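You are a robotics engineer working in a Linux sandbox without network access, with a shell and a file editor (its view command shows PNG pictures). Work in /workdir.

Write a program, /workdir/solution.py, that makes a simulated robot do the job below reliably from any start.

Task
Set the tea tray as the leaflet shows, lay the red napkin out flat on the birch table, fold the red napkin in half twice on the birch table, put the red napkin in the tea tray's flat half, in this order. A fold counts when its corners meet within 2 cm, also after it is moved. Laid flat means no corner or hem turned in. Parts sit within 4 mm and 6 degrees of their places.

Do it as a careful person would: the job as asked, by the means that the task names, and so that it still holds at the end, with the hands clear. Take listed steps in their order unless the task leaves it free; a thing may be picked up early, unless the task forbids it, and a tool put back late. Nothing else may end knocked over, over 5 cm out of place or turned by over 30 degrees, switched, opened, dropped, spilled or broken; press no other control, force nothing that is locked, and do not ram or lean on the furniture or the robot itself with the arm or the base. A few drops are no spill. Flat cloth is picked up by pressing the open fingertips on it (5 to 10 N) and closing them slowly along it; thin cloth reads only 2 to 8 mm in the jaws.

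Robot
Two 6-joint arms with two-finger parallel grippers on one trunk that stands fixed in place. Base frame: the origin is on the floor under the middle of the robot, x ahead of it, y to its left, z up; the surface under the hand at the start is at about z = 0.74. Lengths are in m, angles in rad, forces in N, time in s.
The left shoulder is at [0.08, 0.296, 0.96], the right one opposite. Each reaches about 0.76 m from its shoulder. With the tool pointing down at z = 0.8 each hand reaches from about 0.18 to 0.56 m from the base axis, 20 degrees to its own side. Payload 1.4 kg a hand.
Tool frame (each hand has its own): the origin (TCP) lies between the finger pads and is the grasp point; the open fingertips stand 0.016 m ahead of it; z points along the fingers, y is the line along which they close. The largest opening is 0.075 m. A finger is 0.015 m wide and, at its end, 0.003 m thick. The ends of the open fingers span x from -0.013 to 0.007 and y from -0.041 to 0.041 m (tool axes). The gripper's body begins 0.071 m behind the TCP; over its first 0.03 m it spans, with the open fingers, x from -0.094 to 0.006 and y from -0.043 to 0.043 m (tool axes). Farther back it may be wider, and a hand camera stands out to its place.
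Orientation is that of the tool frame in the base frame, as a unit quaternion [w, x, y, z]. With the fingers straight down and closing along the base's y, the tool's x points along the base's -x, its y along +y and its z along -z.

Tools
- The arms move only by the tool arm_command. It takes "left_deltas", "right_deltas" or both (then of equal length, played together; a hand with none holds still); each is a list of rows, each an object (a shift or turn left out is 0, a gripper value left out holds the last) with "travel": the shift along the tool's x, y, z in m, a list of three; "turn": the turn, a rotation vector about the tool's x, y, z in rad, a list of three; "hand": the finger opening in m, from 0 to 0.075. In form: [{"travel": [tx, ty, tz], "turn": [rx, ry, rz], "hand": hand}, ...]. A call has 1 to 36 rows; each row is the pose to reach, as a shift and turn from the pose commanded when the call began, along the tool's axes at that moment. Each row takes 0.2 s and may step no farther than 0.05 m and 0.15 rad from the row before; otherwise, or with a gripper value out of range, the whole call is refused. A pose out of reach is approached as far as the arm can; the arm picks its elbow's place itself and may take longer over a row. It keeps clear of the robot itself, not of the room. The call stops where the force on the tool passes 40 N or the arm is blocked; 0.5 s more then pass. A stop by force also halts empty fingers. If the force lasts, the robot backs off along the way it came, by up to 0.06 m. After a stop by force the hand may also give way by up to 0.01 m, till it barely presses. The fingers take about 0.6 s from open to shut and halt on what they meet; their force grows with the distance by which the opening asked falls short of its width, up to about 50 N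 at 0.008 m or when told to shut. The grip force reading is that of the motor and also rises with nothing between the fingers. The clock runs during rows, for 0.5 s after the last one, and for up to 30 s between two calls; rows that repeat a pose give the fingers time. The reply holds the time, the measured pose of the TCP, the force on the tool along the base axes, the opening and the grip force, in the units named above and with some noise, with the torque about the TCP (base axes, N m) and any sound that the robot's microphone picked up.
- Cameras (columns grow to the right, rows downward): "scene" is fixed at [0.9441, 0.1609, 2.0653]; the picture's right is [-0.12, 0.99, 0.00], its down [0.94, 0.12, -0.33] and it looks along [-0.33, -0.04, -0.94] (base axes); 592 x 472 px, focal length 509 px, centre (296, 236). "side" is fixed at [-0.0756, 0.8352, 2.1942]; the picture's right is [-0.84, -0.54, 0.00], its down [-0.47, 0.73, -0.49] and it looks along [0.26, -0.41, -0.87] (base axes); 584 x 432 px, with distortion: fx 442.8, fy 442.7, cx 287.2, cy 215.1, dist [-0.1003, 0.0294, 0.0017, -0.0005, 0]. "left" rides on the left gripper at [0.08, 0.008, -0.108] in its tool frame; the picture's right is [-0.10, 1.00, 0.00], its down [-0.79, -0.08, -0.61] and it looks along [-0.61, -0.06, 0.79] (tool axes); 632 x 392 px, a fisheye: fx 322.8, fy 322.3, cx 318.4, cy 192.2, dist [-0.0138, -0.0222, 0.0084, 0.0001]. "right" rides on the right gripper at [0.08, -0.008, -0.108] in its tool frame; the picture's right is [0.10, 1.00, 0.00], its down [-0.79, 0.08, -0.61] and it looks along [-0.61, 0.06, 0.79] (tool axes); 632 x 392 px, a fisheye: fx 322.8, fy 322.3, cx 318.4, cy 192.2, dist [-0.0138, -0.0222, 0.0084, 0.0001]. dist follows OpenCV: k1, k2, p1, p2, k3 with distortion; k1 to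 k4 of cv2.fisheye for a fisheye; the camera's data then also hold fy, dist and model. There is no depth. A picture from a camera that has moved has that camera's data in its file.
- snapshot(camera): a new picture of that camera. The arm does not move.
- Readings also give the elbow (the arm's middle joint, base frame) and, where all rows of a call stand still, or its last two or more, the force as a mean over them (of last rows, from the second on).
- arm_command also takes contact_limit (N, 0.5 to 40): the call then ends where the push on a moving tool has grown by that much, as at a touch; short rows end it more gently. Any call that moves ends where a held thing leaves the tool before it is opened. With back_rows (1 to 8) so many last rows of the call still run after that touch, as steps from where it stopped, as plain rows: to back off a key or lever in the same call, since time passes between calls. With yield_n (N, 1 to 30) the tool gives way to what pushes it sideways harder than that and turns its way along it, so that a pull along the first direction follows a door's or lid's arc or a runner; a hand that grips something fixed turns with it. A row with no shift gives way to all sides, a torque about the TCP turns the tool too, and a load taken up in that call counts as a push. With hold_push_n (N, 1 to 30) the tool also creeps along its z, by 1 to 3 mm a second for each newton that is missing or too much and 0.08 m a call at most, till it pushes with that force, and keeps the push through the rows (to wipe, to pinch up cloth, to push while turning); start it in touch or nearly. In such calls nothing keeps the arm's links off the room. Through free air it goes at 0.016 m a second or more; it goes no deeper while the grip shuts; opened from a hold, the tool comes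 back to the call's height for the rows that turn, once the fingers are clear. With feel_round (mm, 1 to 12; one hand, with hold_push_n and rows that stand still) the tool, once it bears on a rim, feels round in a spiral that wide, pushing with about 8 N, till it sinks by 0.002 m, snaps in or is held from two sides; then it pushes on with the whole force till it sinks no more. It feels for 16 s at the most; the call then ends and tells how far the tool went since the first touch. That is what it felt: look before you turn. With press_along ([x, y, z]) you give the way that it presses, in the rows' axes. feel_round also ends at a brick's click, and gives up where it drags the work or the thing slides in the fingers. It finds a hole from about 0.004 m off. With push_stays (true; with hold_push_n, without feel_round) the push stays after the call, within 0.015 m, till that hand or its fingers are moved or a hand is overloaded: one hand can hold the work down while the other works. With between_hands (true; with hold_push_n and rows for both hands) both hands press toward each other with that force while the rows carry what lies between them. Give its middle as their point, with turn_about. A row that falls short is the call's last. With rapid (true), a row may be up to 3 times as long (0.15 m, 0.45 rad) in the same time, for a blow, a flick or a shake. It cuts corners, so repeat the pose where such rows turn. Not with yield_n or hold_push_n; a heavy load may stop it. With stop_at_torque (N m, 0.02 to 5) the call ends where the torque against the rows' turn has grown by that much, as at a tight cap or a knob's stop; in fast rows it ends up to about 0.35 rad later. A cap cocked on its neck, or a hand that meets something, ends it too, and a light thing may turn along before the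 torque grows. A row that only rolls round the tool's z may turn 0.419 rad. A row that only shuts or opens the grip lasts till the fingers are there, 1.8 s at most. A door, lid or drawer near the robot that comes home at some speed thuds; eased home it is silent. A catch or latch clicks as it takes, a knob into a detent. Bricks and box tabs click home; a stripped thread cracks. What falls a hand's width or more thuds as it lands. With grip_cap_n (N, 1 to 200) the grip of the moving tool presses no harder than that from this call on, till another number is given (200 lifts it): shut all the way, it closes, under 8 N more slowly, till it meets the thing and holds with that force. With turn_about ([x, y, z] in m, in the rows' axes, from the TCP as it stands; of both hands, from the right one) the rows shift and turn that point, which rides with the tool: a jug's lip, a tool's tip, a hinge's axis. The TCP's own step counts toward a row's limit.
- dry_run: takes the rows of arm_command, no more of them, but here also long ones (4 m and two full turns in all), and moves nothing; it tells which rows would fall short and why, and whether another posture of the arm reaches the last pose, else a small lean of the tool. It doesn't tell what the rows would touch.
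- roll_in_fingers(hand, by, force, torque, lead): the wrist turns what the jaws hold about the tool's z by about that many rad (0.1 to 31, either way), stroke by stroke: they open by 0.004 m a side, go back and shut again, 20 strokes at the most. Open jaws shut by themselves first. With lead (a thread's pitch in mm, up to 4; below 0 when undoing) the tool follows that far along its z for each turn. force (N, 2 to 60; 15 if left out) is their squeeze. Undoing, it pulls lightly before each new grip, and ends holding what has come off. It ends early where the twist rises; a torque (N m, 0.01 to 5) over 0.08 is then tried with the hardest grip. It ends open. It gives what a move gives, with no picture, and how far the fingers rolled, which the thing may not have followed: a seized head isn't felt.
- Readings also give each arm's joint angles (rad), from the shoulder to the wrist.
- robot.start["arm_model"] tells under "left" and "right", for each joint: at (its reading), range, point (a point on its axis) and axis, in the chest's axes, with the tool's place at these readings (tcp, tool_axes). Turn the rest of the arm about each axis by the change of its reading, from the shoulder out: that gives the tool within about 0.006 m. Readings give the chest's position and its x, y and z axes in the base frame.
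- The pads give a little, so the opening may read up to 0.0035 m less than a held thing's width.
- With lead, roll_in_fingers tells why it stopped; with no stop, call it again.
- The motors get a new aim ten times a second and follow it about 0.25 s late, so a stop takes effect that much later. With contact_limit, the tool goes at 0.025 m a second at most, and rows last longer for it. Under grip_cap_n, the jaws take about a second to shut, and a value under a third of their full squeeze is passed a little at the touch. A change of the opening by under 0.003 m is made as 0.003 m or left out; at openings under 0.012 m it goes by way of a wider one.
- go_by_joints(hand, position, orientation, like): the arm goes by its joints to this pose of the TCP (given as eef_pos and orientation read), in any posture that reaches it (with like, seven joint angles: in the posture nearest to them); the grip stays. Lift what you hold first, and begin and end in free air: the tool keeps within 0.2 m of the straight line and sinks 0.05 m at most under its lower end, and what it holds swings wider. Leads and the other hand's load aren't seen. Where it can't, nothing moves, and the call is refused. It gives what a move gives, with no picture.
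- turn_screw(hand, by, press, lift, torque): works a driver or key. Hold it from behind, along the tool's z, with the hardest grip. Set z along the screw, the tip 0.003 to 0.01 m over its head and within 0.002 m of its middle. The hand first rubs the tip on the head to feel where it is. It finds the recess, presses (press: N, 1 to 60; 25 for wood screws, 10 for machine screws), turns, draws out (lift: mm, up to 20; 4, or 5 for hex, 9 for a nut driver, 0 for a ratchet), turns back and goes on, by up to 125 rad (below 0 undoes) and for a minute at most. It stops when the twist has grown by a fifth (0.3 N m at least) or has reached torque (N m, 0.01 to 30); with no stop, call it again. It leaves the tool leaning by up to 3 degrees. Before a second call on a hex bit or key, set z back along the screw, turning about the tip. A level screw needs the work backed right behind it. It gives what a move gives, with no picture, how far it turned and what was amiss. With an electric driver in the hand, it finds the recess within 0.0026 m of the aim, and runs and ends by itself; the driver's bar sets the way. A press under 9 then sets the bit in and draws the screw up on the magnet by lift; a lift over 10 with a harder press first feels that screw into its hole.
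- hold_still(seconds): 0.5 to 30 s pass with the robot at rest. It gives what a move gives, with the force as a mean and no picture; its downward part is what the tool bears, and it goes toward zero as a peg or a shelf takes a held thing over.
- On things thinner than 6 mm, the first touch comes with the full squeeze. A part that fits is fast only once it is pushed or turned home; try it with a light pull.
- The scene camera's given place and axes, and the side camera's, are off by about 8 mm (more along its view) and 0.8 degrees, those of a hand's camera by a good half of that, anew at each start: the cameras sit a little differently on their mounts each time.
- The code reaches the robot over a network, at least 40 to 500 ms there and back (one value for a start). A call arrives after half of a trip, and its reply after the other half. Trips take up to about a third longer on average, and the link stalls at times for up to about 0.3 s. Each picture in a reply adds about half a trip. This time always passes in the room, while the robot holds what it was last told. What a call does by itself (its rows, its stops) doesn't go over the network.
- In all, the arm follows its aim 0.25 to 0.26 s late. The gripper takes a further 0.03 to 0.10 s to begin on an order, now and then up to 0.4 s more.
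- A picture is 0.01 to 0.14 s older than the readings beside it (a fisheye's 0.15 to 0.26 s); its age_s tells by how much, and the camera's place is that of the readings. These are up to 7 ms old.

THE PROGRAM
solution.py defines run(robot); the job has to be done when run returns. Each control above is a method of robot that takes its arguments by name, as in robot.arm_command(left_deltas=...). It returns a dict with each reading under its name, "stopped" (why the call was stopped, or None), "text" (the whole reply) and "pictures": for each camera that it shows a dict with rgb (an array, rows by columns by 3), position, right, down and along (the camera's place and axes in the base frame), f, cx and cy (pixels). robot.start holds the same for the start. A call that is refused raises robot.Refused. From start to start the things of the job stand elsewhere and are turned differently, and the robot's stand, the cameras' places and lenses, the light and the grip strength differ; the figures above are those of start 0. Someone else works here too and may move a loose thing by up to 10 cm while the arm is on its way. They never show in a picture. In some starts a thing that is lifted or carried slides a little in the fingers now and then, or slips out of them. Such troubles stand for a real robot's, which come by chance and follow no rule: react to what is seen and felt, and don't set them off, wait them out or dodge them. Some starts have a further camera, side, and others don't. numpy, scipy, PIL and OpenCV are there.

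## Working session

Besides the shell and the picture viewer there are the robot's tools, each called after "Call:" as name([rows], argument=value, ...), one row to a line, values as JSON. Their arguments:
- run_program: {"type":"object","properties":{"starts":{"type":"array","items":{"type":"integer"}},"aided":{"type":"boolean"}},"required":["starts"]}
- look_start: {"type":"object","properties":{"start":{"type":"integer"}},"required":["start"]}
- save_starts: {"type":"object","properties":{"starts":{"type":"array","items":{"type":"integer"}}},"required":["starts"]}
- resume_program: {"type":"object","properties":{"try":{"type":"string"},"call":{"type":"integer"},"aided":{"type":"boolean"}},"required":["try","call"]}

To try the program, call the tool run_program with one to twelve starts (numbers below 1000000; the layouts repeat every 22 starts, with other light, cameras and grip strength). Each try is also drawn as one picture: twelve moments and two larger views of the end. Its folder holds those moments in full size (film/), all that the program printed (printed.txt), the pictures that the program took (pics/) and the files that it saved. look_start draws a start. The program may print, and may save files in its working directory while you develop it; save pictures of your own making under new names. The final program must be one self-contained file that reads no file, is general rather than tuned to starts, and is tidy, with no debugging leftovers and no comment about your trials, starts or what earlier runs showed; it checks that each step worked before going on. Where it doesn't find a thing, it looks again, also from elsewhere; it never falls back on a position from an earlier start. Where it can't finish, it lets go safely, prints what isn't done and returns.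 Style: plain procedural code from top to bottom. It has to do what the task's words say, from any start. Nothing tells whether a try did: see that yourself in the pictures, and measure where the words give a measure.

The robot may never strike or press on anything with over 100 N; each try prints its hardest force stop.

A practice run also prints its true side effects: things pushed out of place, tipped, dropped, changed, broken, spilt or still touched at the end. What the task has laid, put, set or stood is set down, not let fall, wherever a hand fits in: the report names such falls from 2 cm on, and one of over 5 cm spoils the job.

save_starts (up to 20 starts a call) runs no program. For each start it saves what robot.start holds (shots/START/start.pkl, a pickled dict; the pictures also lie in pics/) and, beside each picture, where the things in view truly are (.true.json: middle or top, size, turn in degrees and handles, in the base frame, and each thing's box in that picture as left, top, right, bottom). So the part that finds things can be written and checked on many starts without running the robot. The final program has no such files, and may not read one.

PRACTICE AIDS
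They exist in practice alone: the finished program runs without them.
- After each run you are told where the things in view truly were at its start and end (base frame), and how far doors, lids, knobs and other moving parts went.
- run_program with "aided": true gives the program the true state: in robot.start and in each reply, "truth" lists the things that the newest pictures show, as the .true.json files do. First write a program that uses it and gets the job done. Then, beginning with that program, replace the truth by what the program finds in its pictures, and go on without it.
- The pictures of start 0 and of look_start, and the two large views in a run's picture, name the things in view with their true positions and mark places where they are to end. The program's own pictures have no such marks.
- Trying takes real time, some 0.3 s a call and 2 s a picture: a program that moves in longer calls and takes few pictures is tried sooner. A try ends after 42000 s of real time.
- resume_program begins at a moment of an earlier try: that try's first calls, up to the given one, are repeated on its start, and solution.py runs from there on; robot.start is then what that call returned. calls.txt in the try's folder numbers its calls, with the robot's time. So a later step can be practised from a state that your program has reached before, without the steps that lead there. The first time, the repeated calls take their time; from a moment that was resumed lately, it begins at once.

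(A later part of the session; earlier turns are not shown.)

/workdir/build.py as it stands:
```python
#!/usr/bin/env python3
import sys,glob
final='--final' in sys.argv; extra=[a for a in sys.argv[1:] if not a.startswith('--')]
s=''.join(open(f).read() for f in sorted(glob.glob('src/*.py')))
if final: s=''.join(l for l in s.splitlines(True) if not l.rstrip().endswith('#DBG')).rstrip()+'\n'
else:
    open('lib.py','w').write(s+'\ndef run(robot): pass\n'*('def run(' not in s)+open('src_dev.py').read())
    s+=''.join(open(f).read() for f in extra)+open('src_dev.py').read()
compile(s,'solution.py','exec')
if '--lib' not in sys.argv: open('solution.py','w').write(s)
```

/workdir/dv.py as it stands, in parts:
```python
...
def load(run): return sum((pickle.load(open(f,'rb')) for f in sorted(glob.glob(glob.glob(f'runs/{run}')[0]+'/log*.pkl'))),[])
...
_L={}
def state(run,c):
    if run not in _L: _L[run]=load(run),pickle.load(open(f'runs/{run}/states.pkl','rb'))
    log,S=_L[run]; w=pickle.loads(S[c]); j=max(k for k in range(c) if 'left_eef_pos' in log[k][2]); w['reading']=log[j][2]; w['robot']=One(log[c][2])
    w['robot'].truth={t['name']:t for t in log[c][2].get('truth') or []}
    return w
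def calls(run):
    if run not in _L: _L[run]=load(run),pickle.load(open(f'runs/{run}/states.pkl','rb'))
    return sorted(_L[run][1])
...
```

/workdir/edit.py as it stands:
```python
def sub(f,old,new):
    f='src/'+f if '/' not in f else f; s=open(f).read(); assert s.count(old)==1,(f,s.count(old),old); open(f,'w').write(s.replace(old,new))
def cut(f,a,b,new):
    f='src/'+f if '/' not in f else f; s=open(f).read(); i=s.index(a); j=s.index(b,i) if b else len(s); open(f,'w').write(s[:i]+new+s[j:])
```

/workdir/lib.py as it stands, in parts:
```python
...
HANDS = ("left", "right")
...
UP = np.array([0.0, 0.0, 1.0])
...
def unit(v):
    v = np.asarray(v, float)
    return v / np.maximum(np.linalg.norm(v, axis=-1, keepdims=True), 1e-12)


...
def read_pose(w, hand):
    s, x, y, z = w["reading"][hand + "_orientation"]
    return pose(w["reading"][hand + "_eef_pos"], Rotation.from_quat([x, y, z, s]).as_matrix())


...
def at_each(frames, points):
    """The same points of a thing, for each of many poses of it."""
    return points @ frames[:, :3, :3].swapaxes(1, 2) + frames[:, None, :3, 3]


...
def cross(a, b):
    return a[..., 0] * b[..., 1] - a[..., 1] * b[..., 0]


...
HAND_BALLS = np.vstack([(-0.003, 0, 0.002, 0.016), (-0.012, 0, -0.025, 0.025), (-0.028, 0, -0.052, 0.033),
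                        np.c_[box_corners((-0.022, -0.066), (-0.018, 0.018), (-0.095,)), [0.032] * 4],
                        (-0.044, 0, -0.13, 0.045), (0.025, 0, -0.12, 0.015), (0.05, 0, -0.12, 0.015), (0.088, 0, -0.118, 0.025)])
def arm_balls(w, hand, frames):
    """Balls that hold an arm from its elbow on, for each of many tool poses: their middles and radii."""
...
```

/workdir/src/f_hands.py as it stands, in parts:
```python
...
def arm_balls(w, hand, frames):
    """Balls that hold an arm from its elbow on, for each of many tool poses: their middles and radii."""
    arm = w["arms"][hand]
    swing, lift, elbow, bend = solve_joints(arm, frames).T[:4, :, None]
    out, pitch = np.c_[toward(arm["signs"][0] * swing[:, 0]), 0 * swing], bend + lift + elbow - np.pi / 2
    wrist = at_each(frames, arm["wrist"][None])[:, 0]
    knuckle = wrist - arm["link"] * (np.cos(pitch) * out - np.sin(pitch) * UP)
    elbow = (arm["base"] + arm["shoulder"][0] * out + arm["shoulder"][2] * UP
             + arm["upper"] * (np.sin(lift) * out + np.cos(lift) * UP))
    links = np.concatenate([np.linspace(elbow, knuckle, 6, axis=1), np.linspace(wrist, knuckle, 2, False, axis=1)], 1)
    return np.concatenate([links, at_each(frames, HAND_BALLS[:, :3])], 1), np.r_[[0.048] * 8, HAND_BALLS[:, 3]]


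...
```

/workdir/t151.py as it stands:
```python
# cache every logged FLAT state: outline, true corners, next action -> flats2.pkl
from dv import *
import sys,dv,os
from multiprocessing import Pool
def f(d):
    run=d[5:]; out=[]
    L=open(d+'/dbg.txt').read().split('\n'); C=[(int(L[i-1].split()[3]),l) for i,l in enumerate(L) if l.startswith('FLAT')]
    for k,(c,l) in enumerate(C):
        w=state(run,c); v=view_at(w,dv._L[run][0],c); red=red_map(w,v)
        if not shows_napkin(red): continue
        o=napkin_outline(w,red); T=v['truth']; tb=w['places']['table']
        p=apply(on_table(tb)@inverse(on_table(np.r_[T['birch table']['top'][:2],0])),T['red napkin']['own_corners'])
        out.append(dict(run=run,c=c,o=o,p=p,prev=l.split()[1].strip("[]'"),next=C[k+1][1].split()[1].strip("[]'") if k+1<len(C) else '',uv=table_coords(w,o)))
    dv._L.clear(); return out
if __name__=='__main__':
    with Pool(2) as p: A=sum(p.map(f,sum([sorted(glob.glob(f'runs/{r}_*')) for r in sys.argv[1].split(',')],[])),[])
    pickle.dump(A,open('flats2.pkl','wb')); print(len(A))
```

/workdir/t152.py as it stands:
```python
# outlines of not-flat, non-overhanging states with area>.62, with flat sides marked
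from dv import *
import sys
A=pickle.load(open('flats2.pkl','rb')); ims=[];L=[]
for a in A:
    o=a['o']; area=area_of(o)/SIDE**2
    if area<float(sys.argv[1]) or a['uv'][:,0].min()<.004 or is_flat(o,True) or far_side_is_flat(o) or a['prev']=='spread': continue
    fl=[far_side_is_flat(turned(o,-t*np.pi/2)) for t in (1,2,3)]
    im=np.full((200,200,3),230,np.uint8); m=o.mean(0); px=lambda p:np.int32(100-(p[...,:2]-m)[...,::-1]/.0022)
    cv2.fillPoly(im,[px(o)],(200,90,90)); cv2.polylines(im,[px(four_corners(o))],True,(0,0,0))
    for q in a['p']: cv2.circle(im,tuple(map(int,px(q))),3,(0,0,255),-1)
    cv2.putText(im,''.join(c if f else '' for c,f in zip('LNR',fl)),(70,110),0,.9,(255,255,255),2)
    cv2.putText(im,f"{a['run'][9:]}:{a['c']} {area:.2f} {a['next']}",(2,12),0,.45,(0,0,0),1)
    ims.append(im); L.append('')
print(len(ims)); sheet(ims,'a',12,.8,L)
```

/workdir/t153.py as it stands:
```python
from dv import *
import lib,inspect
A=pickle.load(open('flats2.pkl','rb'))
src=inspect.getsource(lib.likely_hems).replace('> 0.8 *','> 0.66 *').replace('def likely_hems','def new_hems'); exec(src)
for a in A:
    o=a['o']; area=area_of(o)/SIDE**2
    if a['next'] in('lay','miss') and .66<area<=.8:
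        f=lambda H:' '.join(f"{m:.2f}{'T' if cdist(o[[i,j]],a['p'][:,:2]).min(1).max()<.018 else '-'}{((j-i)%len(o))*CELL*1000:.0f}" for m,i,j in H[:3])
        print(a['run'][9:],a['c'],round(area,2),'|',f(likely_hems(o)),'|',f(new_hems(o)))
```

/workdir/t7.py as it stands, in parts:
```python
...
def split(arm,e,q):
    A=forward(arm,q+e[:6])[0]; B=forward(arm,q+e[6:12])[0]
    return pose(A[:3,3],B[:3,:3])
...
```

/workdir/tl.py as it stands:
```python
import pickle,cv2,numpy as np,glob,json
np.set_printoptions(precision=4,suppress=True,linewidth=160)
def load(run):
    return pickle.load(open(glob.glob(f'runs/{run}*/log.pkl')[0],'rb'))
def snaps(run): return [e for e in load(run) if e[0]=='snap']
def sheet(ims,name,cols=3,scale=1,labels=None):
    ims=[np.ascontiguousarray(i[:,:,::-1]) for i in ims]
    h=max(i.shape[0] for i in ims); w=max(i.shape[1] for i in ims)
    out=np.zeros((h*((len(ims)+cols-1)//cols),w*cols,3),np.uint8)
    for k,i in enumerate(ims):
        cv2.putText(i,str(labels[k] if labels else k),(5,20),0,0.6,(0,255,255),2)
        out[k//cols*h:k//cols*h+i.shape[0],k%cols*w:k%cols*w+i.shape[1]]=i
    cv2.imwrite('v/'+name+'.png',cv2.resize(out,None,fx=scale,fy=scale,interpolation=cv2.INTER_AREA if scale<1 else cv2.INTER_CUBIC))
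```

```bash
cd /workdir && cat > t155.py <<'E'
# cache both arms' poses at each call end with leant/meet flags -> armposes.pkl
from dv import *
import sys,dv
from multiprocessing import Pool
def f(d):
    run=d[5:]; cs=calls(run); out=[]
    if not cs: return out
    w=state(run,min(cs)); log=dv._L[run][0]
    R=[(c,e[2]) for c,e in enumerate(log) if isinstance(e[2],dict) and 'left_eef_pos' in e[2]]
    F={h:[] for h in HANDS}
    for c,r in R:
        w['reading']=r
        for h in HANDS: F[h].append(read_pose(w,h))
    B={h:arm_balls(w,h,np.array(F[h])) for h in HANDS}; rad=B['left'][1]
    for k,(c,r) in enumerate(R):
        a,b=B['left'][0][k],B['right'][0][k]; g=(cdist(a,b)-rad-rad[:,None]).min()
        le='leant' in r['text']; nx=k+1<len(R) and 'leant' in R[k+1][1]['text']
        if g<.12 or le: out.append((run,c,a,b,g,le,nx,'other arm' in r['text']))
    dv._L.clear(); return out
if __name__=='__main__':
    with Pool(2) as p: A=sum(p.map(f,sum([sorted(glob.glob(f'runs/{r}_*')) for r in sys.argv[1].split(',')],[])),[])
    pickle.dump(A,open('armposes.pkl','wb')); print(len(A))
E
python3 t155.py 123,141,142,143,144; cat > t156.py <<'E'
from dv import *
A=pickle.load(open('armposes.pkl','rb')); rad=np.r_[[.048]*8,HAND_BALLS[:,3]]
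seen=set();C=[];N=[]
for x in A:
    key=(x[0],tuple(np.round(np.r_[x[2][6],x[3][6]]/.015).astype(int)))
    if key in seen: continue
    if x[5] and x[6]: C.append(x); seen.add(key)
    elif not x[5] and not x[6]: N.append(x); seen.add(key)
print(len(C),len(N))
def local(a,p):
    link=unit(a[6]-a[5]); side=unit(np.cross(UP,a[5]-a[0])); return np.array([link,np.cross(link,side),side])@(p-a[5])
for x in C+sorted(N,key=lambda x:x[4])[:14]:
    G=cdist(x[2],x[3])-rad-rad[:,None]; i,j=np.unravel_index(G.argmin(),G.shape)
    print(x[0][:3],x[0][9:],x[1],'C' if x[5] else '-','m' if x[7] else ' ',round(x[4]*1000),(int(i),int(j)),'r in l',np.round(local(x[2],x[3][j])*1000),'l in r',np.round(local(x[3],x[2][i])*1000))
print(np.histogram([x[4] for x in N],np.arange(0,.121,.01))[0])
E
python3 t156.py
```

```text
7640
45 2815
123 346 782 C m 7 (13, 14) r in l [156.  58. -57.] l in r [156.  16.  89.]
123 346 783 C m 7 (13, 14) r in l [150.  60. -56.] l in r [161.  14.  89.]
123 346 784 C m 7 (13, 14) r in l [149.  61. -56.] l in r [161.  14.  89.]
123 360 545 C m 22 (5, 0) r in l [-101.   61.  -15.] l in r [ -69. -246.   53.]
123 360 546 C   -8 (18, 18) r in l [ 91.  18. 178.] l in r [  95. -150.   17.]
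123 360 547 C m 6 (18, 18) r in l [ 73.  34. 194.] l in r [  99. -175.   27.]
123 360 548 C m 6 (18, 18) r in l [ 73.  33. 193.] l in r [  99. -174.   27.]
123 360 549 C m -8 (5, 1) r in l [-81.  32.   6.] l in r [ -99. -181.   25.]
123 360 565 C m 34 (7, 1) r in l [ 20. 127. -18.] l in r [-179. -107.  126.]
123 360 626 C m 22 (5, 0) r in l [-51. 104.  21.] l in r [  10. -313.   90.]
123 360 631 C   33 (5, 0) r in l [-44. 119.  22.] l in r [  19. -323.  103.]
123 360 664 C m 18 (5, 0) r in l [-45. 102.  23.] l in r [   6. -310.   94.]
123 360 665 C   19 (5, 0) r in l [-47. 103.  21.] l in r [   2. -310.   94.]
123 360 669 C m 23 (5, 0) r in l [-45. 109.  20.] l in r [   4. -313.   97.]
123 360 675 C m 49 (5, 0) r in l [  6. 144.   4.] l in r [ -22. -292.  139.]
123 360 702 C m 19 (5, 0) r in l [-55.  99.  20.] l in r [  23. -314.   88.]
123 360 764 C m 17 (5, 0) r in l [-50. 100.  17.] l in r [   5. -302.   92.]
123 360 829 C   63 (5, 0) r in l [-18. 158.  -1.] l in r [  42. -311.  146.]
123 360 830 C m 48 (5, 0) r in l [-11. 143.   8.] l in r [  27. -305.  133.]
123 360 886 C m 25 (5, 0) r in l [-47. 109.  24.] l in r [  50. -318.   96.]
123 360 896 C   36 (18, 18) r in l [105. 110. 195.] l in r [  98. -175.  108.]
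123 360 897 C m 40 (18, 18) r in l [ 95. 111. 200.] l in r [ 105. -179.  109.]
123 360 978 C m 30 (5, 0) r in l [-40. 118.  21.] l in r [  45. -313.  106.]
141 407 1047 C m 41 (6, 7) r in l [ 91. 117. -70.] l in r [ 28.   4. 137.]
141 407 1048 C   45 (6, 7) r in l [ 89. 117. -77.] l in r [ 28.   7. 141.]
144 440 193 C m 39 (3, 7) r in l [ -95.   -7. -125.] l in r [ 21. 110.  77.]
144 440 194 C m 40 (3, 7) r in l [ -95.   -6. -125.] l in r [ 22. 110.  78.]
144 440 229 C   37 (7, 1) r in l [ 36. 132. -18.] l in r [  62. -218.   93.]
144 440 232 C   41 (7, 1) r in l [ 31. 136.  -8.] l in r [  65. -222.   87.]
144 440 244 C   36 (7, 1) r in l [ 33. 132.  -8.] l in r [  55. -223.   87.]
144 440 246 C   39 (7, 1) r in l [ 31. 134.  -9.] l in r [  55. -226.   88.]
144 440 248 C   57 (6, 1) r in l [ 56. 151. -14.] l in r [ 100. -227.   96.]
144 440 249 C   58 (6, 1) r in l [ 56. 152. -14.] l in r [ 101. -227.   96.]
144 440 255 C m 27 (7, 1) r in l [ 46. 114. -45.] l in r [  57. -207.  105.]
144 440 256 C   20 (6, 2) r in l [ 61. 113. -22.] l in r [  77. -174.   76.]
144 440 257 C   20 (7, 1) r in l [ 47.  96. -65.] l in r [  56. -187.  101.]
144 440 259 C m 17 (6, 2) r in l [ 62. 111. -19.] l in r [  76. -171.   78.]
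144 440 262 C m 10 (13, 1) r in l [142.  87. -89.] l in r [  55. -178.   74.]
144 440 263 C m 3 (13, 1) r in l [138.  84. -81.] l in r [  58. -188.   66.]
144 440 266 C m 2 (13, 1) r in l [160.  69. -93.] l in r [  35. -177.   75.]
144 440 267 C   -15 (13, 2) r in l [176.  74. -42.] l in r [   2. -169.   62.]
144 443 194 C   54 (5, 7) r in l [  18.   88. -120.] l in r [ 20. 103. 107.]
144 460 683 C m 7 (13, 15) r in l [149.  85. -75.] l in r [120.  16.  77.]
144 460 685 C m 7 (13, 15) r in l [147.  88. -70.] l in r [119.  14.  78.]
144 460 687 C m 10 (13, 15) r in l [147.  91. -71.] l in r [117.  15.  82.]
123 360 556 - m -6 (5, 1) r in l [-37.  79. -24.] l in r [-104. -157.   76.]
144 460 209 - m 0 (2, 5) r in l [-125.  -90.  -96.] l in r [-41.  82.  28.]
144 460 1259 - m 1 (2, 5) r in l [-135.  -71.  -97.] l in r [-38.  85.  27.]
143 425 134 -   3 (3, 5) r in l [-104.  -75.  -93.] l in r [ 6. 98.  9.]
123 346 931 - m 3 (5, 1) r in l [-15.  96. -21.] l in r [-103. -169.   92.]
123 346 790 - m 4 (13, 14) r in l [152.  61. -53.] l in r [158.  11.  88.]
142 408 719 -   5 (13, 18) r in l [163.  48. -84.] l in r [ 126. -104.   87.]
142 416 930 -   8 (14, 6) r in l [187.  98.  30.] l in r [ 95. -48.  70.]
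142 408 726 -   8 (13, 18) r in l [157.  44. -91.] l in r [125. -94.  86.]
144 460 432 -   8 (13, 18) r in l [123.  57. -45.] l in r [130. -49. 183.]
123 359 661 - m 9 (18, 18) r in l [ 42. 113. 134.] l in r [ 147. -161.   77.]
123 346 836 - m 9 (14, 14) r in l [131.  84. -56.] l in r [161.  20.  95.]
144 460 433 -   9 (6, 18) r in l [109.  47. -58.] l in r [ 65. -48. 206.]
142 416 921 -   10 (14, 6) r in l [188. 100.  31.] l in r [ 95. -49.  72.]
[ 13  55 169 204 280 311 320 450 319 296 251 145]
```

```bash
cd /workdir && cat >> t156.py <<'E'
def ext(a,x):
    link=unit(a[:,6]-a[:,5]); side=unit(np.cross(UP,a[:,5]-a[:,0])); return np.concatenate([a,(a[:,5]+x[0]*link+x[1]*np.cross(link,side))[:,None]],1)
S=C+N; L=np.array([x[2] for x in S]); R=np.array([x[3] for x in S]); y=np.arange(len(S))<len(C); good=np.array([x[0] in ('141_start396','141_start398','141_start399','141_start400','141_start401','141_start402','141_start404','141_start405','141_start406') or x[0][:3]=='142' and x[0][-3:] not in('416','415','408','425') for x in S])
def gaps_(x):
    r=np.r_[rad,x[2]]; return (np.linalg.norm(ext(L,x)[:,:,None]-ext(R,x)[:,None],axis=-1)-r-r[:,None]).min((1,2))
res=[]
for x in product(np.arange(-.02,.091,.015),np.arange(.03,.1,.01),(.02,.03,.04,.05)):
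    g=gaps_(x); res.append((np.mean(np.clip((g[y]-.008)/.01,0,1))+4*np.mean(np.clip((.022-g[~y])/.01,0,1)),x,(g[y]>.0175).sum(),(g[~y]<.0175).sum(),(g[good]<.0175).sum()))
for r in sorted(res)[:8]: print(round(r[0],3),np.round(r[1],3),r[2:])
g=gaps_((0,0,0)); print((g[y]>.0175).sum(),(g[~y]<.0175).sum(),(g[good]<.0175).sum(),good.sum())
g=gaps_(sorted(res)[0][1]); print(np.round(g[y]*1000)); print([(S[i][0][9:],S[i][1],round(g[i]*1000)) for i in np.flatnonzero(good&(g<.0175))])
E
python3 t156.py | tail -14 | cut -c1-900
```

```text
142 416 921 -   10 (14, 6) r in l [188. 100.  31.] l in r [ 95. -49.  72.]
[ 13  55 169 204 280 311 320 450 319 296 251 145]
0.326 [0.025 0.07  0.03 ] (np.int64(3), np.int64(161), np.int64(18))
0.326 [0.01 0.06 0.03] (np.int64(6), np.int64(126), np.int64(11))
0.331 [0.025 0.06  0.04 ] (np.int64(2), np.int64(185), np.int64(23))
0.338 [0.01 0.05 0.04] (np.int64(6), np.int64(144), np.int64(18))
0.341 [0.025 0.05  0.04 ] (np.int64(5), np.int64(125), np.int64(7))
0.344 [0.01 0.07 0.02] (np.int64(7), np.int64(120), np.int64(9))
0.351 [0.025 0.04  0.05 ] (np.int64(4), np.int64(152), np.int64(12))
0.36 [0.025 0.08  0.03 ] (np.int64(1), np.int64(225), np.int64(35))
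29 50 1 726
[  6.   5.   3.  22.  -8.   6.   6.  -8. -18.   8.  10.   2.   4.   4.  -1.   9.   4.  20.   4.   7.   2.   0.   6.  13.  18.  -4.  -4. -13. -11. -15. -13.  10.  11.
 -12. -17. -18. -20.  10.   3.   2. -15.   2.   4.  -2.  -3.]
[('398', 598, 16), ('401', 594, 4), ('405', 608, 12), ('405', 613, 0), ('406', 610, 10), ('406', 750, 13), ('406', 755, 1), ('409', 584, 17), ('409', 593, 7), ('410', 623, 13), ('411', 660, 14), ('411', 661, 14), ('413', 520, 14), ('413', 531, 17), ('414', 491, 17), ('414', 496, 5), ('414', 499, 16), ('414', 500, 14)]
```

```bash
cd /workdir && sed -n '/^def high_route/,/^def travel/p' src/d_parts.py; sed -n '80,116p' src/f_hands.py; sed -n '/^def rows_along/,/^def set_grip/p' src/a_base.py; cat t95.py | head -40; sed -n '/^def park/,/^def /p' src/c_room.py
```

```text
def high_route(w, hand, target, level=TRAVEL_Z):
    """Poses that lead up over all that stands on the table, across by the joints, and down to a pose."""
    corners = [shifted(end, UP * max(0, level - end[2, 3])) for end in (aim(w, hand), target)]
    for index, corner in enumerate(corners):
        drawn_back = [corner @ pose((0, 0, -back)) for back in np.arange(0, 0.1, 0.01)]
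        corners[index] = max(drawn_back, key=lambda end: min(0.05, joint_room(w, hand, end)))
    across = [[shifted(step, share * UP * max(0, level - 0.02 - step[2, 3])) for share in (1, 0.7, 0.4, 0)]
              for step in by_joints(w, hand, corners, np.linspace(0, 1, 7))]
    return [max(steps, key=lambda step: min(0.02, joint_room(w, hand, step))) for steps in across] + [target]


def travel(w, hand, target, **options):
def reaching(w, hand, targets, enough=1):
    """Poses in the air, with the fingers pointed farther outward where the arm needs that; and their marks."""
    tips, pitches = at_each(targets, TIP * UP[None]), np.arange(0, 80, 5) * DEG
    turns = pitches[:, None] * unit(np.cross(tips - w["arms"][hand]["base"], UP))
    poses = np.repeat(targets[:, None], len(pitches), 1)
    poses[..., :3, 3] -= tips
    poses[..., :3, :] = Rotation.from_rotvec(turns.reshape(-1, 3)).as_matrix().reshape(turns.shape + (3,)) @ poses[..., :3, :]
    poses[..., :3, 3] += tips
    marks = pose_marks(w, hand, poses.reshape(-1, 4, 4)).reshape(poses.shape[:2])
    best = np.arange(len(targets)), (np.minimum(marks, enough) - 0.5 * pitches).argmax(1)
    return poses[best], marks[best]


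def routes_of(w, starts, ends, turn, trail, steps):
    """Poses that take the hands from `starts` to `ends`, turning round each other by `turn`.

    A step is the share of the way, a shift along `trail` and a rise.
    """
    first, last = (np.mean([frame[:3, 3] for frame in frames.values()], 0) for frames in (starts, ends))
    return {hand: [starts[hand], *reaching(w, hand, np.array([
        pose(first + share * (last - first) + np.r_[ahead * trail, up], rot(share * turn * UP))
        @ between(pose(-first) @ starts[hand], inverse(pose(last, rot(turn * UP))) @ ends[hand], share)
        for share, ahead, up in steps]))[0]] for hand in starts}


def route_mark(w, routes):
    """A mark for moving one or both hands through their lists of poses."""
    count = max(map(len, routes.values()))
    apart_mark = np.diag(apart_marks(w, {hand: routes.get(hand, [aim(w, hand)] * count) for hand in HANDS})).min()
    return min(apart_mark, *(pose_marks(w, hand, np.array(route)).min() for hand, route in routes.items()))


def with_risk(mark):
    """A mark, lowered further where it leaves little room for corrections."""
    return mark - 2 * np.maximum(0.35 - mark, 0)


def rows_along(routes, speed):
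    """Rows that lead each hand through its list of poses, in step, with a soft start and end."""
    legs = [max(max(apart(a, b)[0] / speed, apart(a, b)[1] / min(0.6, 5 * speed)) for a, b in pairs) + 1e-6
            for pairs in zip(*[zip(route, route[1:]) for route in routes.values()])]
    marks = np.r_[0, np.cumsum(legs)]
    count = int(np.ceil(marks[-1] / 0.2))
    pace = np.r_[0.5, np.ones(count - 1), 0.5] if count > 1 else np.ones(1)
    steps = np.interp(np.cumsum(pace) / pace.sum() * marks[-1], marks, np.arange(len(marks)))
    legs = np.minimum(steps.astype(int), len(legs) - 1)
    return {hand: [between(route[leg], route[leg + 1], step - leg) for step, leg in zip(steps, legs)]
            for hand, route in routes.items()}


def move_hands(w, routes, speed=0.2, grips=None, rest=0, **options):
    """Move one or both hands through their lists of poses."""
    paths = rows_along({hand: [aim(w, hand)] + list(route) for hand, route in routes.items()}, speed)
    return play(w, {hand: path + path[-1:] * rest for hand, path in paths.items()}, grips, **options)


def move(w, hand, *route, speed=0.2, grip=None, rest=0, **options):
    return move_hands(w, {hand: route}, speed, None if grip is None else {hand: grip}, rest, **options)


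def come_to_rest(w):
    """Wait till the soft joints have stopped creeping."""
    for _ in range(5):
        before = [read_pose(w, hand) for hand in HANDS]
        w["reading"] = w["robot"].hold_still(seconds=0.5)
        if max(apart(a, read_pose(w, hand))[0] for a, hand in zip(before, HANDS)) < 0.0003:
            break


def sink_to(w, hand, target, **options):
    """Go down to a pose and rest there. Friction leaves the joints off their aim, by the same amount after each
    such descent, so from here on the reading is taken for the aim."""
    done = move(w, hand, target, speed=0.04, **options)
    come_to_rest(w)
    w["commanded"][hand] = read_pose(w, hand)
    print("    sunk", np.round((hand_pose(w, hand)[:3, 3] - target[:3, 3]) * 1000, 1))  #DBG
    return done


def come_down(w, hand, target, grip=None):
    """Reach a pose in free air from above, with every joint coming from the same side as the last time."""
    aside = 0.008 * unit(np.cross(UP, target[:3, 3] - w["arms"][hand]["base"]))
    move(w, hand, shifted(target, 0.012 * UP + aside), shifted(target, 0.012 * UP), speed=0.06, grip=grip)
    return sink_to(w, hand, target)


def set_grip(w, hand, width, rows=2, **options):
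# t95.py RUNS : replan fold 1 on logged flat states, then fold 2 on the predicted crease
from dv import *
import sys,dv,lib,os,time
from multiprocessing import Pool
FL=pickle.load(open('flats2.pkl','rb'))
def flat_state(run): return FL.get(run,(None,None))
def chain2(w,m,R):
    if not R: return 'none'
    l,r=(tip_of(R[h][-1])[:2] for h in HANDS); across=bearing(l-r)-np.pi/2; middle=(l+r)/2+(SIDE/4-BITE)*toward(across)
    line={"left": middle-(SIDE/4-.011)*toward(across),"right": middle+(SIDE/4-RIDGE_INSET)*toward(across)}
    m2,R2=plan_second_fold(w,line); D=describe(R); first=bearing(np.subtract(*(tip_of(R[h][0])[:2] for h in HANDS)))-np.pi/2
    tw=[int(wrapped((D[h][1][0]-D[h][0][0])*DEG-(across-first))/DEG) for h in 'lr']
    S=lambda x:str(x).replace(' ','').replace("'",'')
    return f"{m:.2f} {S(D)} tw{S(tw)} ac{across/DEG:.0f} M{S(np.round(table_coords(w,middle),2).tolist())} | {m2:.2f} "+(S(describe(R2)) if R2 else '')
def f(run):
    w,o=flat_state(run)
    if w is None: return
    c=four_corners(o); t=time.time(); m,R=plan_first_fold(w,side_middles(o)); t=time.time()-t
    return f"{run[9:]} {np.round(w['places']['table'][:2],2)} {np.round(table_coords(w,c.mean(0)),2)} {wrapped(bearing(sides_of(c)[0]),np.pi/2)/DEG:.0f} {t:.0f}s "+chain2(w,m,R)
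if __name__=='__main__':
    runs=[os.path.basename(r) for a in sys.argv[1].split(',') for r in sorted(glob.glob(f'runs/{a}*'))]
    with Pool(2) as p:
        for o in p.imap(f,runs):
            if o: print(o,flush=True)
def park(w, hands=HANDS):
    """Take hands up and out to their own sides."""
    rests = {hand: pose((0.22, side * 0.46, 1.0), tool(side * 45 * DEG, 0)) for hand, side in zip(HANDS, (1, -1))}
    return go_high(w, {hand: rests[hand] for hand in hands}, OPEN, 0.92)


def calibration_poses(w):
```

```bash
cd /workdir && mv flats2.pkl flats3.pkl && sed -i 's/flats2/flats3/' t151.py t152.py t153.py && cat t134.py && time python3 t134.py 141,142,143 && time python3 t95.py 141,142,143 > plans_old.txt; cat plans_old.txt | cut -c1-200
```

```text
# cache of flat states (the last one before the first successful fold-1 plan)
from dv import *
import sys,dv,os
C=pickle.load(open('flats2.pkl','rb')) if os.path.exists('flats2.pkl') else {}
for d in sum([sorted(glob.glob(f'runs/{r}*')) for r in sys.argv[1].split(',')],[]):
    run=d[5:]
    if run in C: continue
    lines=list(open(d+'/dbg.txt')); k=[i for i,l in enumerate(lines) if l.startswith('  fold ')]
    if not k: continue
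    c=[int(l.split()[1]) for l in lines[:k[0]] if l.startswith('SHOT') and ' flat ' in l][-1]
    w=state(run,c); v=view_at(w,dv._L[run][0],c); o=napkin_outline(w,red_map(w,v)); dv._L.clear()
    w['reading']={k:x for k,x in w['reading'].items() if k!='pictures'}; w['robot']=None; C[run]=(w,o)
pickle.dump(C,open('flats2.pkl','wb'))
396 [0.63 0.17] [ 0.17 -0.27] -2 3s 2.10 {l:[(-93,10),(-152,40)],r:[(87,20),(30,40)]} tw[-1,0] ac-60 M[0.21,-0.34] | 0.30 {l:[(-60,44),(-90,45)],r:[(-60,35),(-90,20)]}
398 [0.64 0.18] [ 0.18 -0.27] 2 3s 2.04 {l:[(-88,20),(-150,40)],r:[(-268,10),(48,34)]} tw[0,17] ac-60 M[0.24,-0.25] | -0.09 {l:[(-60,44),(-90,45)],r:[(-240,30),(90,16)]}
399 [0.63 0.11] [ 0.19 -0.29] 4 3s 1.41 {l:[(-86,0),(-150,40)],r:[(-266,10),(65,31)]} tw[0,35] ac-60 M[0.24,-0.22] | 0.38 {l:[(-60,40),(-90,41)],r:[(-240,40),(90,24)]}
400 [0.74 0.12] [ 0.18 -0.27] -4 2s 3.08 {l:[(85,20),(28,39)],r:[(85,10),(30,36)]} tw[-2,0] ac-60 M[0.13,-0.16] | 0.48 {l:[(-60,40),(-90,41)],r:[(-240,40),(90,24)]}
401 [0.73 0.12] [ 0.19 -0.28] -1 2s 2.77 {l:[(89,20),(30,36)],r:[(89,20),(30,40)]} tw[0,0] ac-60 M[0.11,-0.22] | 0.48 {l:[(-60,40),(-90,41)],r:[(-240,40),(90,24)]}
402 [0.73 0.17] [ 0.19 -0.27] -4 2s 3.33 {l:[(87,10),(30,35)],r:[(87,10),(30,36)]} tw[0,0] ac-60 M[0.16,-0.22] | 0.48 {l:[(-60,40),(-90,41)],r:[(-240,40),(90,24)]}
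403 [0.78 0.08] [ 0.18 -0.28] -1 2s none
404 [0.68 0.06] [ 0.17 -0.28] -3 3s 2.05 {l:[(-93,20),(-150,35)],r:[(87,0),(30,35)]} tw[0,0] ac-60 M[0.2,-0.19] | 0.39 {l:[(-60,40),(-90,41)],r:[(-240,40),(90,24)]}
405 [0.64 0.17] [ 0.2  -0.27] 2 4s 2.49 {l:[(-88,10),(-150,40)],r:[(-268,10),(48,34)]} tw[0,18] ac-60 M[0.24,-0.25] | -0.09 {l:[(-60,44),(-90,45)],r:[(-240,30),(90,16)]}
406 [0.64 0.22] [ 0.2  -0.27] 8 4s 2.57 {l:[(-262,10),(28,39)],r:[(-262,20),(30,40)]} tw[-1,0] ac-60 M[0.22,-0.31] | 0.38 {l:[(-60,40),(-90,41)],r:[(-240,40),(90,24)]}
407 [0.74 0.11] [ 0.16 -0.28] -0 3s 2.03 {l:[(-91,30),(-132,39)],r:[(89,10),(30,36)]} tw[18,0] ac-60 M[0.13,-0.19] | 0.47 {l:[(-60,40),(-90,41)],r:[(-240,40),(90,24)]}
408 [0.68 0.13] [ 0.17 -0.28] 2 4s 2.53 {l:[(-88,0),(-150,36)],r:[(-268,0),(48,35)]} tw[0,18] ac-60 M[0.2,-0.22] | 0.48 {l:[(-60,40),(-90,41)],r:[(-240,40),(90,24)]}
409 [0.68 0.12] [ 0.18 -0.29] 6 4s 2.44 {l:[(-84,10),(-150,36)],r:[(-264,0),(30,35)]} tw[0,0] ac-60 M[0.22,-0.22] | 0.40 {l:[(-60,44),(-90,45)],r:[(-240,35),(90,20)]}
410 [0.68 0.24] [ 0.17 -0.29] 4 3s 3.18 {l:[(-266,20),(30,36)],r:[(-266,20),(30,40)]} tw[0,0] ac-60 M[0.17,-0.31] | 0.48 {l:[(-60,40),(-90,41)],r:[(-240,40),(90,24)]}
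411 [0.64 0.12] [ 0.19 -0.27] -3 4s 2.19 {l:[(-93,0),(-150,40)],r:[(87,10),(48,34)]} tw[0,18] ac-60 M[0.24,-0.22] | 0.13 {l:[(-60,35),(-90,36)],r:[(-240,40),(90,24)]}
412 [0.68 0.17] [ 0.17 -0.28] 0 3s 2.87 {l:[(-89,10),(-150,36)],r:[(-269,0),(30,35)]} tw[0,0] ac-60 M[0.2,-0.25] | 0.48 {l:[(-60,40),(-90,41)],r:[(-240,40),(90,24)]}
413 [0.63 0.17] [ 0.2  -0.26] 17 3s 2.29 {l:[(-73,10),(-152,40)],r:[(-253,20),(30,40)]} tw[-2,0] ac-60 M[0.21,-0.34] | 0.24 {l:[(-60,44),(-90,45)],r:[(-60,35),(-90,20)]}
414 [0.63 0.12] [ 0.19 -0.28] 2 4s 1.57 {l:[(-88,0),(-150,40)],r:[(-268,10),(65,31)]} tw[0,35] ac-60 M[0.24,-0.22] | 0.13 {l:[(-60,35),(-90,36)],r:[(-240,40),(90,24)]}
415 [0.67 0.22] [ 0.21 -0.27] 2 3s 3.20 {l:[(-268,20),(30,35)],r:[(-268,10),(30,36)]} tw[0,0] ac-60 M[0.2,-0.31] | 0.48 {l:[(-60,40),(-90,41)],r:[(-240,40),(90,24)]}
416 [0.67 0.12] [ 0.19 -0.27] 5 3s 2.30 {l:[(-85,0),(-150,40)],r:[(-265,10),(30,36)]} tw[0,0] ac-60 M[0.23,-0.22] | 0.35 {l:[(-60,44),(-90,45)],r:[(-240,35),(90,20)]}
417 [0.68 0.17] [ 0.18 -0.28] 3 3s 2.62 {l:[(-268,20),(15,40)],r:[(-268,10),(15,36)]} tw[0,0] ac-75 M[0.21,-0.19] | 0.48 {l:[(-75,40),(-90,41)],r:[(-255,40),(90,24)]}
429 [0.74 0.11] [ 0.19 -0.27] -2 2s 2.65 {l:[(87,20),(28,39)],r:[(87,10),(30,36)]} tw[-1,0] ac-60 M[0.13,-0.16] | 0.47 {l:[(-60,40),(-90,41)],r:[(-240,40),(90,24)]}
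425 [0.78 0.08] [ 0.18 -0.29] -1 1s none
real	0m4.246s
user	0m2.708s
sys	0m1.473s

real	0m40.003s
user	1m14.855s
sys	0m3.959s
```

```bash
cd /workdir && cat > e1.py <<'E'
from edit import *
sub('f_hands.py','''    knuckle = wrist - arm["link"] * (np.cos(pitch) * out - np.sin(pitch) * UP)
''','''    knuckle = wrist - arm["link"] * (np.cos(pitch) * out - np.sin(pitch) * UP)
    motor = knuckle + (wrist - knuckle) / 3 + 0.053 * (np.sin(pitch) * out + np.cos(pitch) * UP)
''')
sub('f_hands.py','''    return np.concatenate([links, at_each(frames, HAND_BALLS[:, :3])], 1), np.r_[[0.048] * 8, HAND_BALLS[:, 3]]
''','''    return (np.concatenate([links, at_each(frames, HAND_BALLS[:, :3]), motor[:, None]], 1),
            np.r_[[0.048] * 8, HAND_BALLS[:, 3], 0.04])
''')
E
python3 e1.py; ./build.py --lib; python3 t95.py 141,142,143 > plans_new.txt; diff <(sed -E 's/ [0-9]+s / /' plans_old.txt) <(sed -E 's/ [0-9]+s / /' plans_new.txt) | grep '^[<>]' | cut -c1-200
```

```text
< 396 [0.63 0.17] [ 0.17 -0.27] -2 2.10 {l:[(-93,10),(-152,40)],r:[(87,20),(30,40)]} tw[-1,0] ac-60 M[0.21,-0.34] | 0.30 {l:[(-60,44),(-90,45)],r:[(-60,35),(-90,20)]}
< 398 [0.64 0.18] [ 0.18 -0.27] 2 2.04 {l:[(-88,20),(-150,40)],r:[(-268,10),(48,34)]} tw[0,17] ac-60 M[0.24,-0.25] | -0.09 {l:[(-60,44),(-90,45)],r:[(-240,30),(90,16)]}
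< 399 [0.63 0.11] [ 0.19 -0.29] 4 1.41 {l:[(-86,0),(-150,40)],r:[(-266,10),(65,31)]} tw[0,35] ac-60 M[0.24,-0.22] | 0.38 {l:[(-60,40),(-90,41)],r:[(-240,40),(90,24)]}
> 396 [0.63 0.17] [ 0.17 -0.27] -2 1.74 {l:[(-93,20),(-150,40)],r:[(87,20),(65,30)]} tw[0,35] ac-61 M[0.24,-0.25] | 0.38 {l:[(-61,40),(-90,41)],r:[(-241,40),(90,24)]}
> 398 [0.64 0.18] [ 0.18 -0.27] 2 1.44 {l:[(-88,10),(-132,35)],r:[(-268,20),(65,31)]} tw[18,35] ac-60 M[0.24,-0.24] | -0.09 {l:[(-60,44),(-90,45)],r:[(-240,30),(90,16)]}
> 399 [0.63 0.11] [ 0.19 -0.29] 4 1.21 {l:[(-86,0),(-150,40)],r:[(-266,20),(65,30)]} tw[0,35] ac-61 M[0.24,-0.22] | 0.38 {l:[(-61,40),(-90,41)],r:[(-241,40),(90,24)]}
< 401 [0.73 0.12] [ 0.19 -0.28] -1 2.77 {l:[(89,20),(30,36)],r:[(89,20),(30,40)]} tw[0,0] ac-60 M[0.11,-0.22] | 0.48 {l:[(-60,40),(-90,41)],r:[(-240,40),(90,24)]}
< 402 [0.73 0.17] [ 0.19 -0.27] -4 3.33 {l:[(87,10),(30,35)],r:[(87,10),(30,36)]} tw[0,0] ac-60 M[0.16,-0.22] | 0.48 {l:[(-60,40),(-90,41)],r:[(-240,40),(90,24)]}
> 401 [0.73 0.12] [ 0.19 -0.28] -1 2.74 {l:[(89,20),(30,36)],r:[(89,10),(30,36)]} tw[0,0] ac-60 M[0.13,-0.19] | 0.48 {l:[(-60,40),(-90,41)],r:[(-240,40),(90,24)]}
> 402 [0.73 0.17] [ 0.19 -0.27] -4 3.11 {l:[(87,0),(30,36)],r:[(87,10),(30,36)]} tw[0,0] ac-60 M[0.16,-0.25] | 0.48 {l:[(-60,40),(-90,41)],r:[(-240,40),(90,24)]}
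< 405 [0.64 0.17] [ 0.2  -0.27] 2 2.49 {l:[(-88,10),(-150,40)],r:[(-268,10),(48,34)]} tw[0,18] ac-60 M[0.24,-0.25] | -0.09 {l:[(-60,44),(-90,45)],r:[(-240,30),(90,16)]}
< 406 [0.64 0.22] [ 0.2  -0.27] 8 2.57 {l:[(-262,10),(28,39)],r:[(-262,20),(30,40)]} tw[-1,0] ac-60 M[0.22,-0.31] | 0.38 {l:[(-60,40),(-90,41)],r:[(-240,40),(90,24)]}
< 407 [0.74 0.11] [ 0.16 -0.28] -0 2.03 {l:[(-91,30),(-132,39)],r:[(89,10),(30,36)]} tw[18,0] ac-60 M[0.13,-0.19] | 0.47 {l:[(-60,40),(-90,41)],r:[(-240,40),(90,24)]}
< 408 [0.68 0.13] [ 0.17 -0.28] 2 2.53 {l:[(-88,0),(-150,36)],r:[(-268,0),(48,35)]} tw[0,18] ac-60 M[0.2,-0.22] | 0.48 {l:[(-60,40),(-90,41)],r:[(-240,40),(90,24)]}
< 409 [0.68 0.12] [ 0.18 -0.29] 6 2.44 {l:[(-84,10),(-150,36)],r:[(-264,0),(30,35)]} tw[0,0] ac-60 M[0.22,-0.22] | 0.40 {l:[(-60,44),(-90,45)],r:[(-240,35),(90,20)]}
< 410 [0.68 0.24] [ 0.17 -0.29] 4 3.18 {l:[(-266,20),(30,36)],r:[(-266,20),(30,40)]} tw[0,0] ac-60 M[0.17,-0.31] | 0.48 {l:[(-60,40),(-90,41)],r:[(-240,40),(90,24)]}
< 411 [0.64 0.12] [ 0.19 -0.27] -3 2.19 {l:[(-93,0),(-150,40)],r:[(87,10),(48,34)]} tw[0,18] ac-60 M[0.24,-0.22] | 0.13 {l:[(-60,35),(-90,36)],r:[(-240,40),(90,24)]}
< 412 [0.68 0.17] [ 0.17 -0.28] 0 2.87 {l:[(-89,10),(-150,36)],r:[(-269,0),(30,35)]} tw[0,0] ac-60 M[0.2,-0.25] | 0.48 {l:[(-60,40),(-90,41)],r:[(-240,40),(90,24)]}
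< 413 [0.63 0.17] [ 0.2  -0.26] 17 2.29 {l:[(-73,10),(-152,40)],r:[(-253,20),(30,40)]} tw[-2,0] ac-60 M[0.21,-0.34] | 0.24 {l:[(-60,44),(-90,45)],r:[(-60,35),(-90,20)]}
< 414 [0.63 0.12] [ 0.19 -0.28] 2 1.57 {l:[(-88,0),(-150,40)],r:[(-268,10),(65,31)]} tw[0,35] ac-60 M[0.24,-0.22] | 0.13 {l:[(-60,35),(-90,36)],r:[(-240,40),(90,24)]}
< 415 [0.67 0.22] [ 0.21 -0.27] 2 3.20 {l:[(-268,20),(30,35)],r:[(-268,10),(30,36)]} tw[0,0] ac-60 M[0.2,-0.31] | 0.48 {l:[(-60,40),(-90,41)],r:[(-240,40),(90,24)]}
< 416 [0.67 0.12] [ 0.19 -0.27] 5 2.30 {l:[(-85,0),(-150,40)],r:[(-265,10),(30,36)]} tw[0,0] ac-60 M[0.23,-0.22] | 0.35 {l:[(-60,44),(-90,45)],r:[(-240,35),(90,20)]}
< 417 [0.68 0.17] [ 0.18 -0.28] 3 2.62 {l:[(-268,20),(15,40)],r:[(-268,10),(15,36)]} tw[0,0] ac-75 M[0.21,-0.19] | 0.48 {l:[(-75,40),(-90,41)],r:[(-255,40),(90,24)]}
> 405 [0.64 0.17] [ 0.2  -0.27] 2 1.83 {l:[(-88,10),(-150,40)],r:[(-268,20),(65,31)]} tw[0,35] ac-61 M[0.24,-0.25] | 0.03 {l:[(-61,40),(-90,41)],r:[(-241,35),(90,20)]}
> 406 [0.64 0.22] [ 0.2  -0.27] 8 2.10 {l:[(-82,10),(-132,34)],r:[(-262,10),(48,34)]} tw[18,18] ac-60 M[0.24,-0.31] | 0.13 {l:[(-60,35),(-90,36)],r:[(-240,40),(90,24)]}
> 407 [0.74 0.11] [ 0.16 -0.28] -0 1.88 {l:[(-91,30),(-135,36)],r:[(89,10),(45,36)]} tw[0,0] ac-45 M[0.14,-0.19] | 0.04 {l:[(-45,48),(-90,49)],r:[(-225,25),(90,12)]}
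> 408 [0.68 0.13] [ 0.17 -0.28] 2 2.08 {l:[(-88,0),(-132,35)],r:[(-268,0),(48,35)]} tw[18,18] ac-60 M[0.2,-0.22] | 0.48 {l:[(-60,40),(-90,41)],r:[(-240,40),(90,24)]}
> 409 [0.68 0.12] [ 0.18 -0.29] 6 2.44 {l:[(-84,10),(-150,36)],r:[(-264,10),(30,36)]} tw[0,0] ac-60 M[0.23,-0.22] | 0.40 {l:[(-60,44),(-90,45)],r:[(-240,35),(90,20)]}
> 410 [0.68 0.24] [ 0.17 -0.29] 4 2.83 {l:[(-266,10),(30,35)],r:[(-266,10),(30,36)]} tw[0,0] ac-60 M[0.2,-0.31] | 0.40 {l:[(-60,44),(-90,45)],r:[(-240,35),(90,20)]}
> 411 [0.64 0.12] [ 0.19 -0.27] -3 1.24 {l:[(-93,0),(-132,35)],r:[(87,20),(65,30)]} tw[18,35] ac-60 M[0.24,-0.21] | 0.13 {l:[(-60,35),(-90,36)],r:[(-240,40),(90,24)]}
> 412 [0.68 0.17] [ 0.17 -0.28] 0 2.52 {l:[(-89,0),(-132,35)],r:[(-269,0),(30,35)]} tw[17,0] ac-60 M[0.2,-0.25] | 0.48 {l:[(-60,40),(-90,41)],r:[(-240,40),(90,24)]}
> 413 [0.63 0.17] [ 0.2  -0.26] 17 1.75 {l:[(-73,10),(-150,40)],r:[(-253,20),(65,30)]} tw[0,35] ac-61 M[0.24,-0.25] | 0.15 {l:[(-61,44),(-90,45)],r:[(-61,35),(-90,20)]}
> 414 [0.63 0.12] [ 0.19 -0.28] 2 1.55 {l:[(-88,0),(-150,40)],r:[(-268,20),(65,30)]} tw[0,35] ac-61 M[0.24,-0.22] | 0.16 {l:[(-61,44),(-90,45)],r:[(-61,35),(-90,20)]}
> 415 [0.67 0.22] [ 0.21 -0.27] 2 3.01 {l:[(-268,10),(30,36)],r:[(-268,10),(30,36)]} tw[0,0] ac-60 M[0.2,-0.25] | 0.40 {l:[(-60,44),(-90,45)],r:[(-240,35),(90,20)]}
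> 416 [0.67 0.12] [ 0.19 -0.27] 5 1.98 {l:[(-85,0),(-132,34)],r:[(-265,10),(30,36)]} tw[18,0] ac-60 M[0.23,-0.22] | 0.32 {l:[(-60,44),(-90,45)],r:[(-240,35),(90,20)]}
> 417 [0.68 0.17] [ 0.18 -0.28] 3 2.44 {l:[(-268,20),(30,40)],r:[(-268,10),(30,36)]} tw[0,0] ac-60 M[0.2,-0.22] | 0.48 {l:[(-60,40),(-90,41)],r:[(-240,40),(90,24)]}
```

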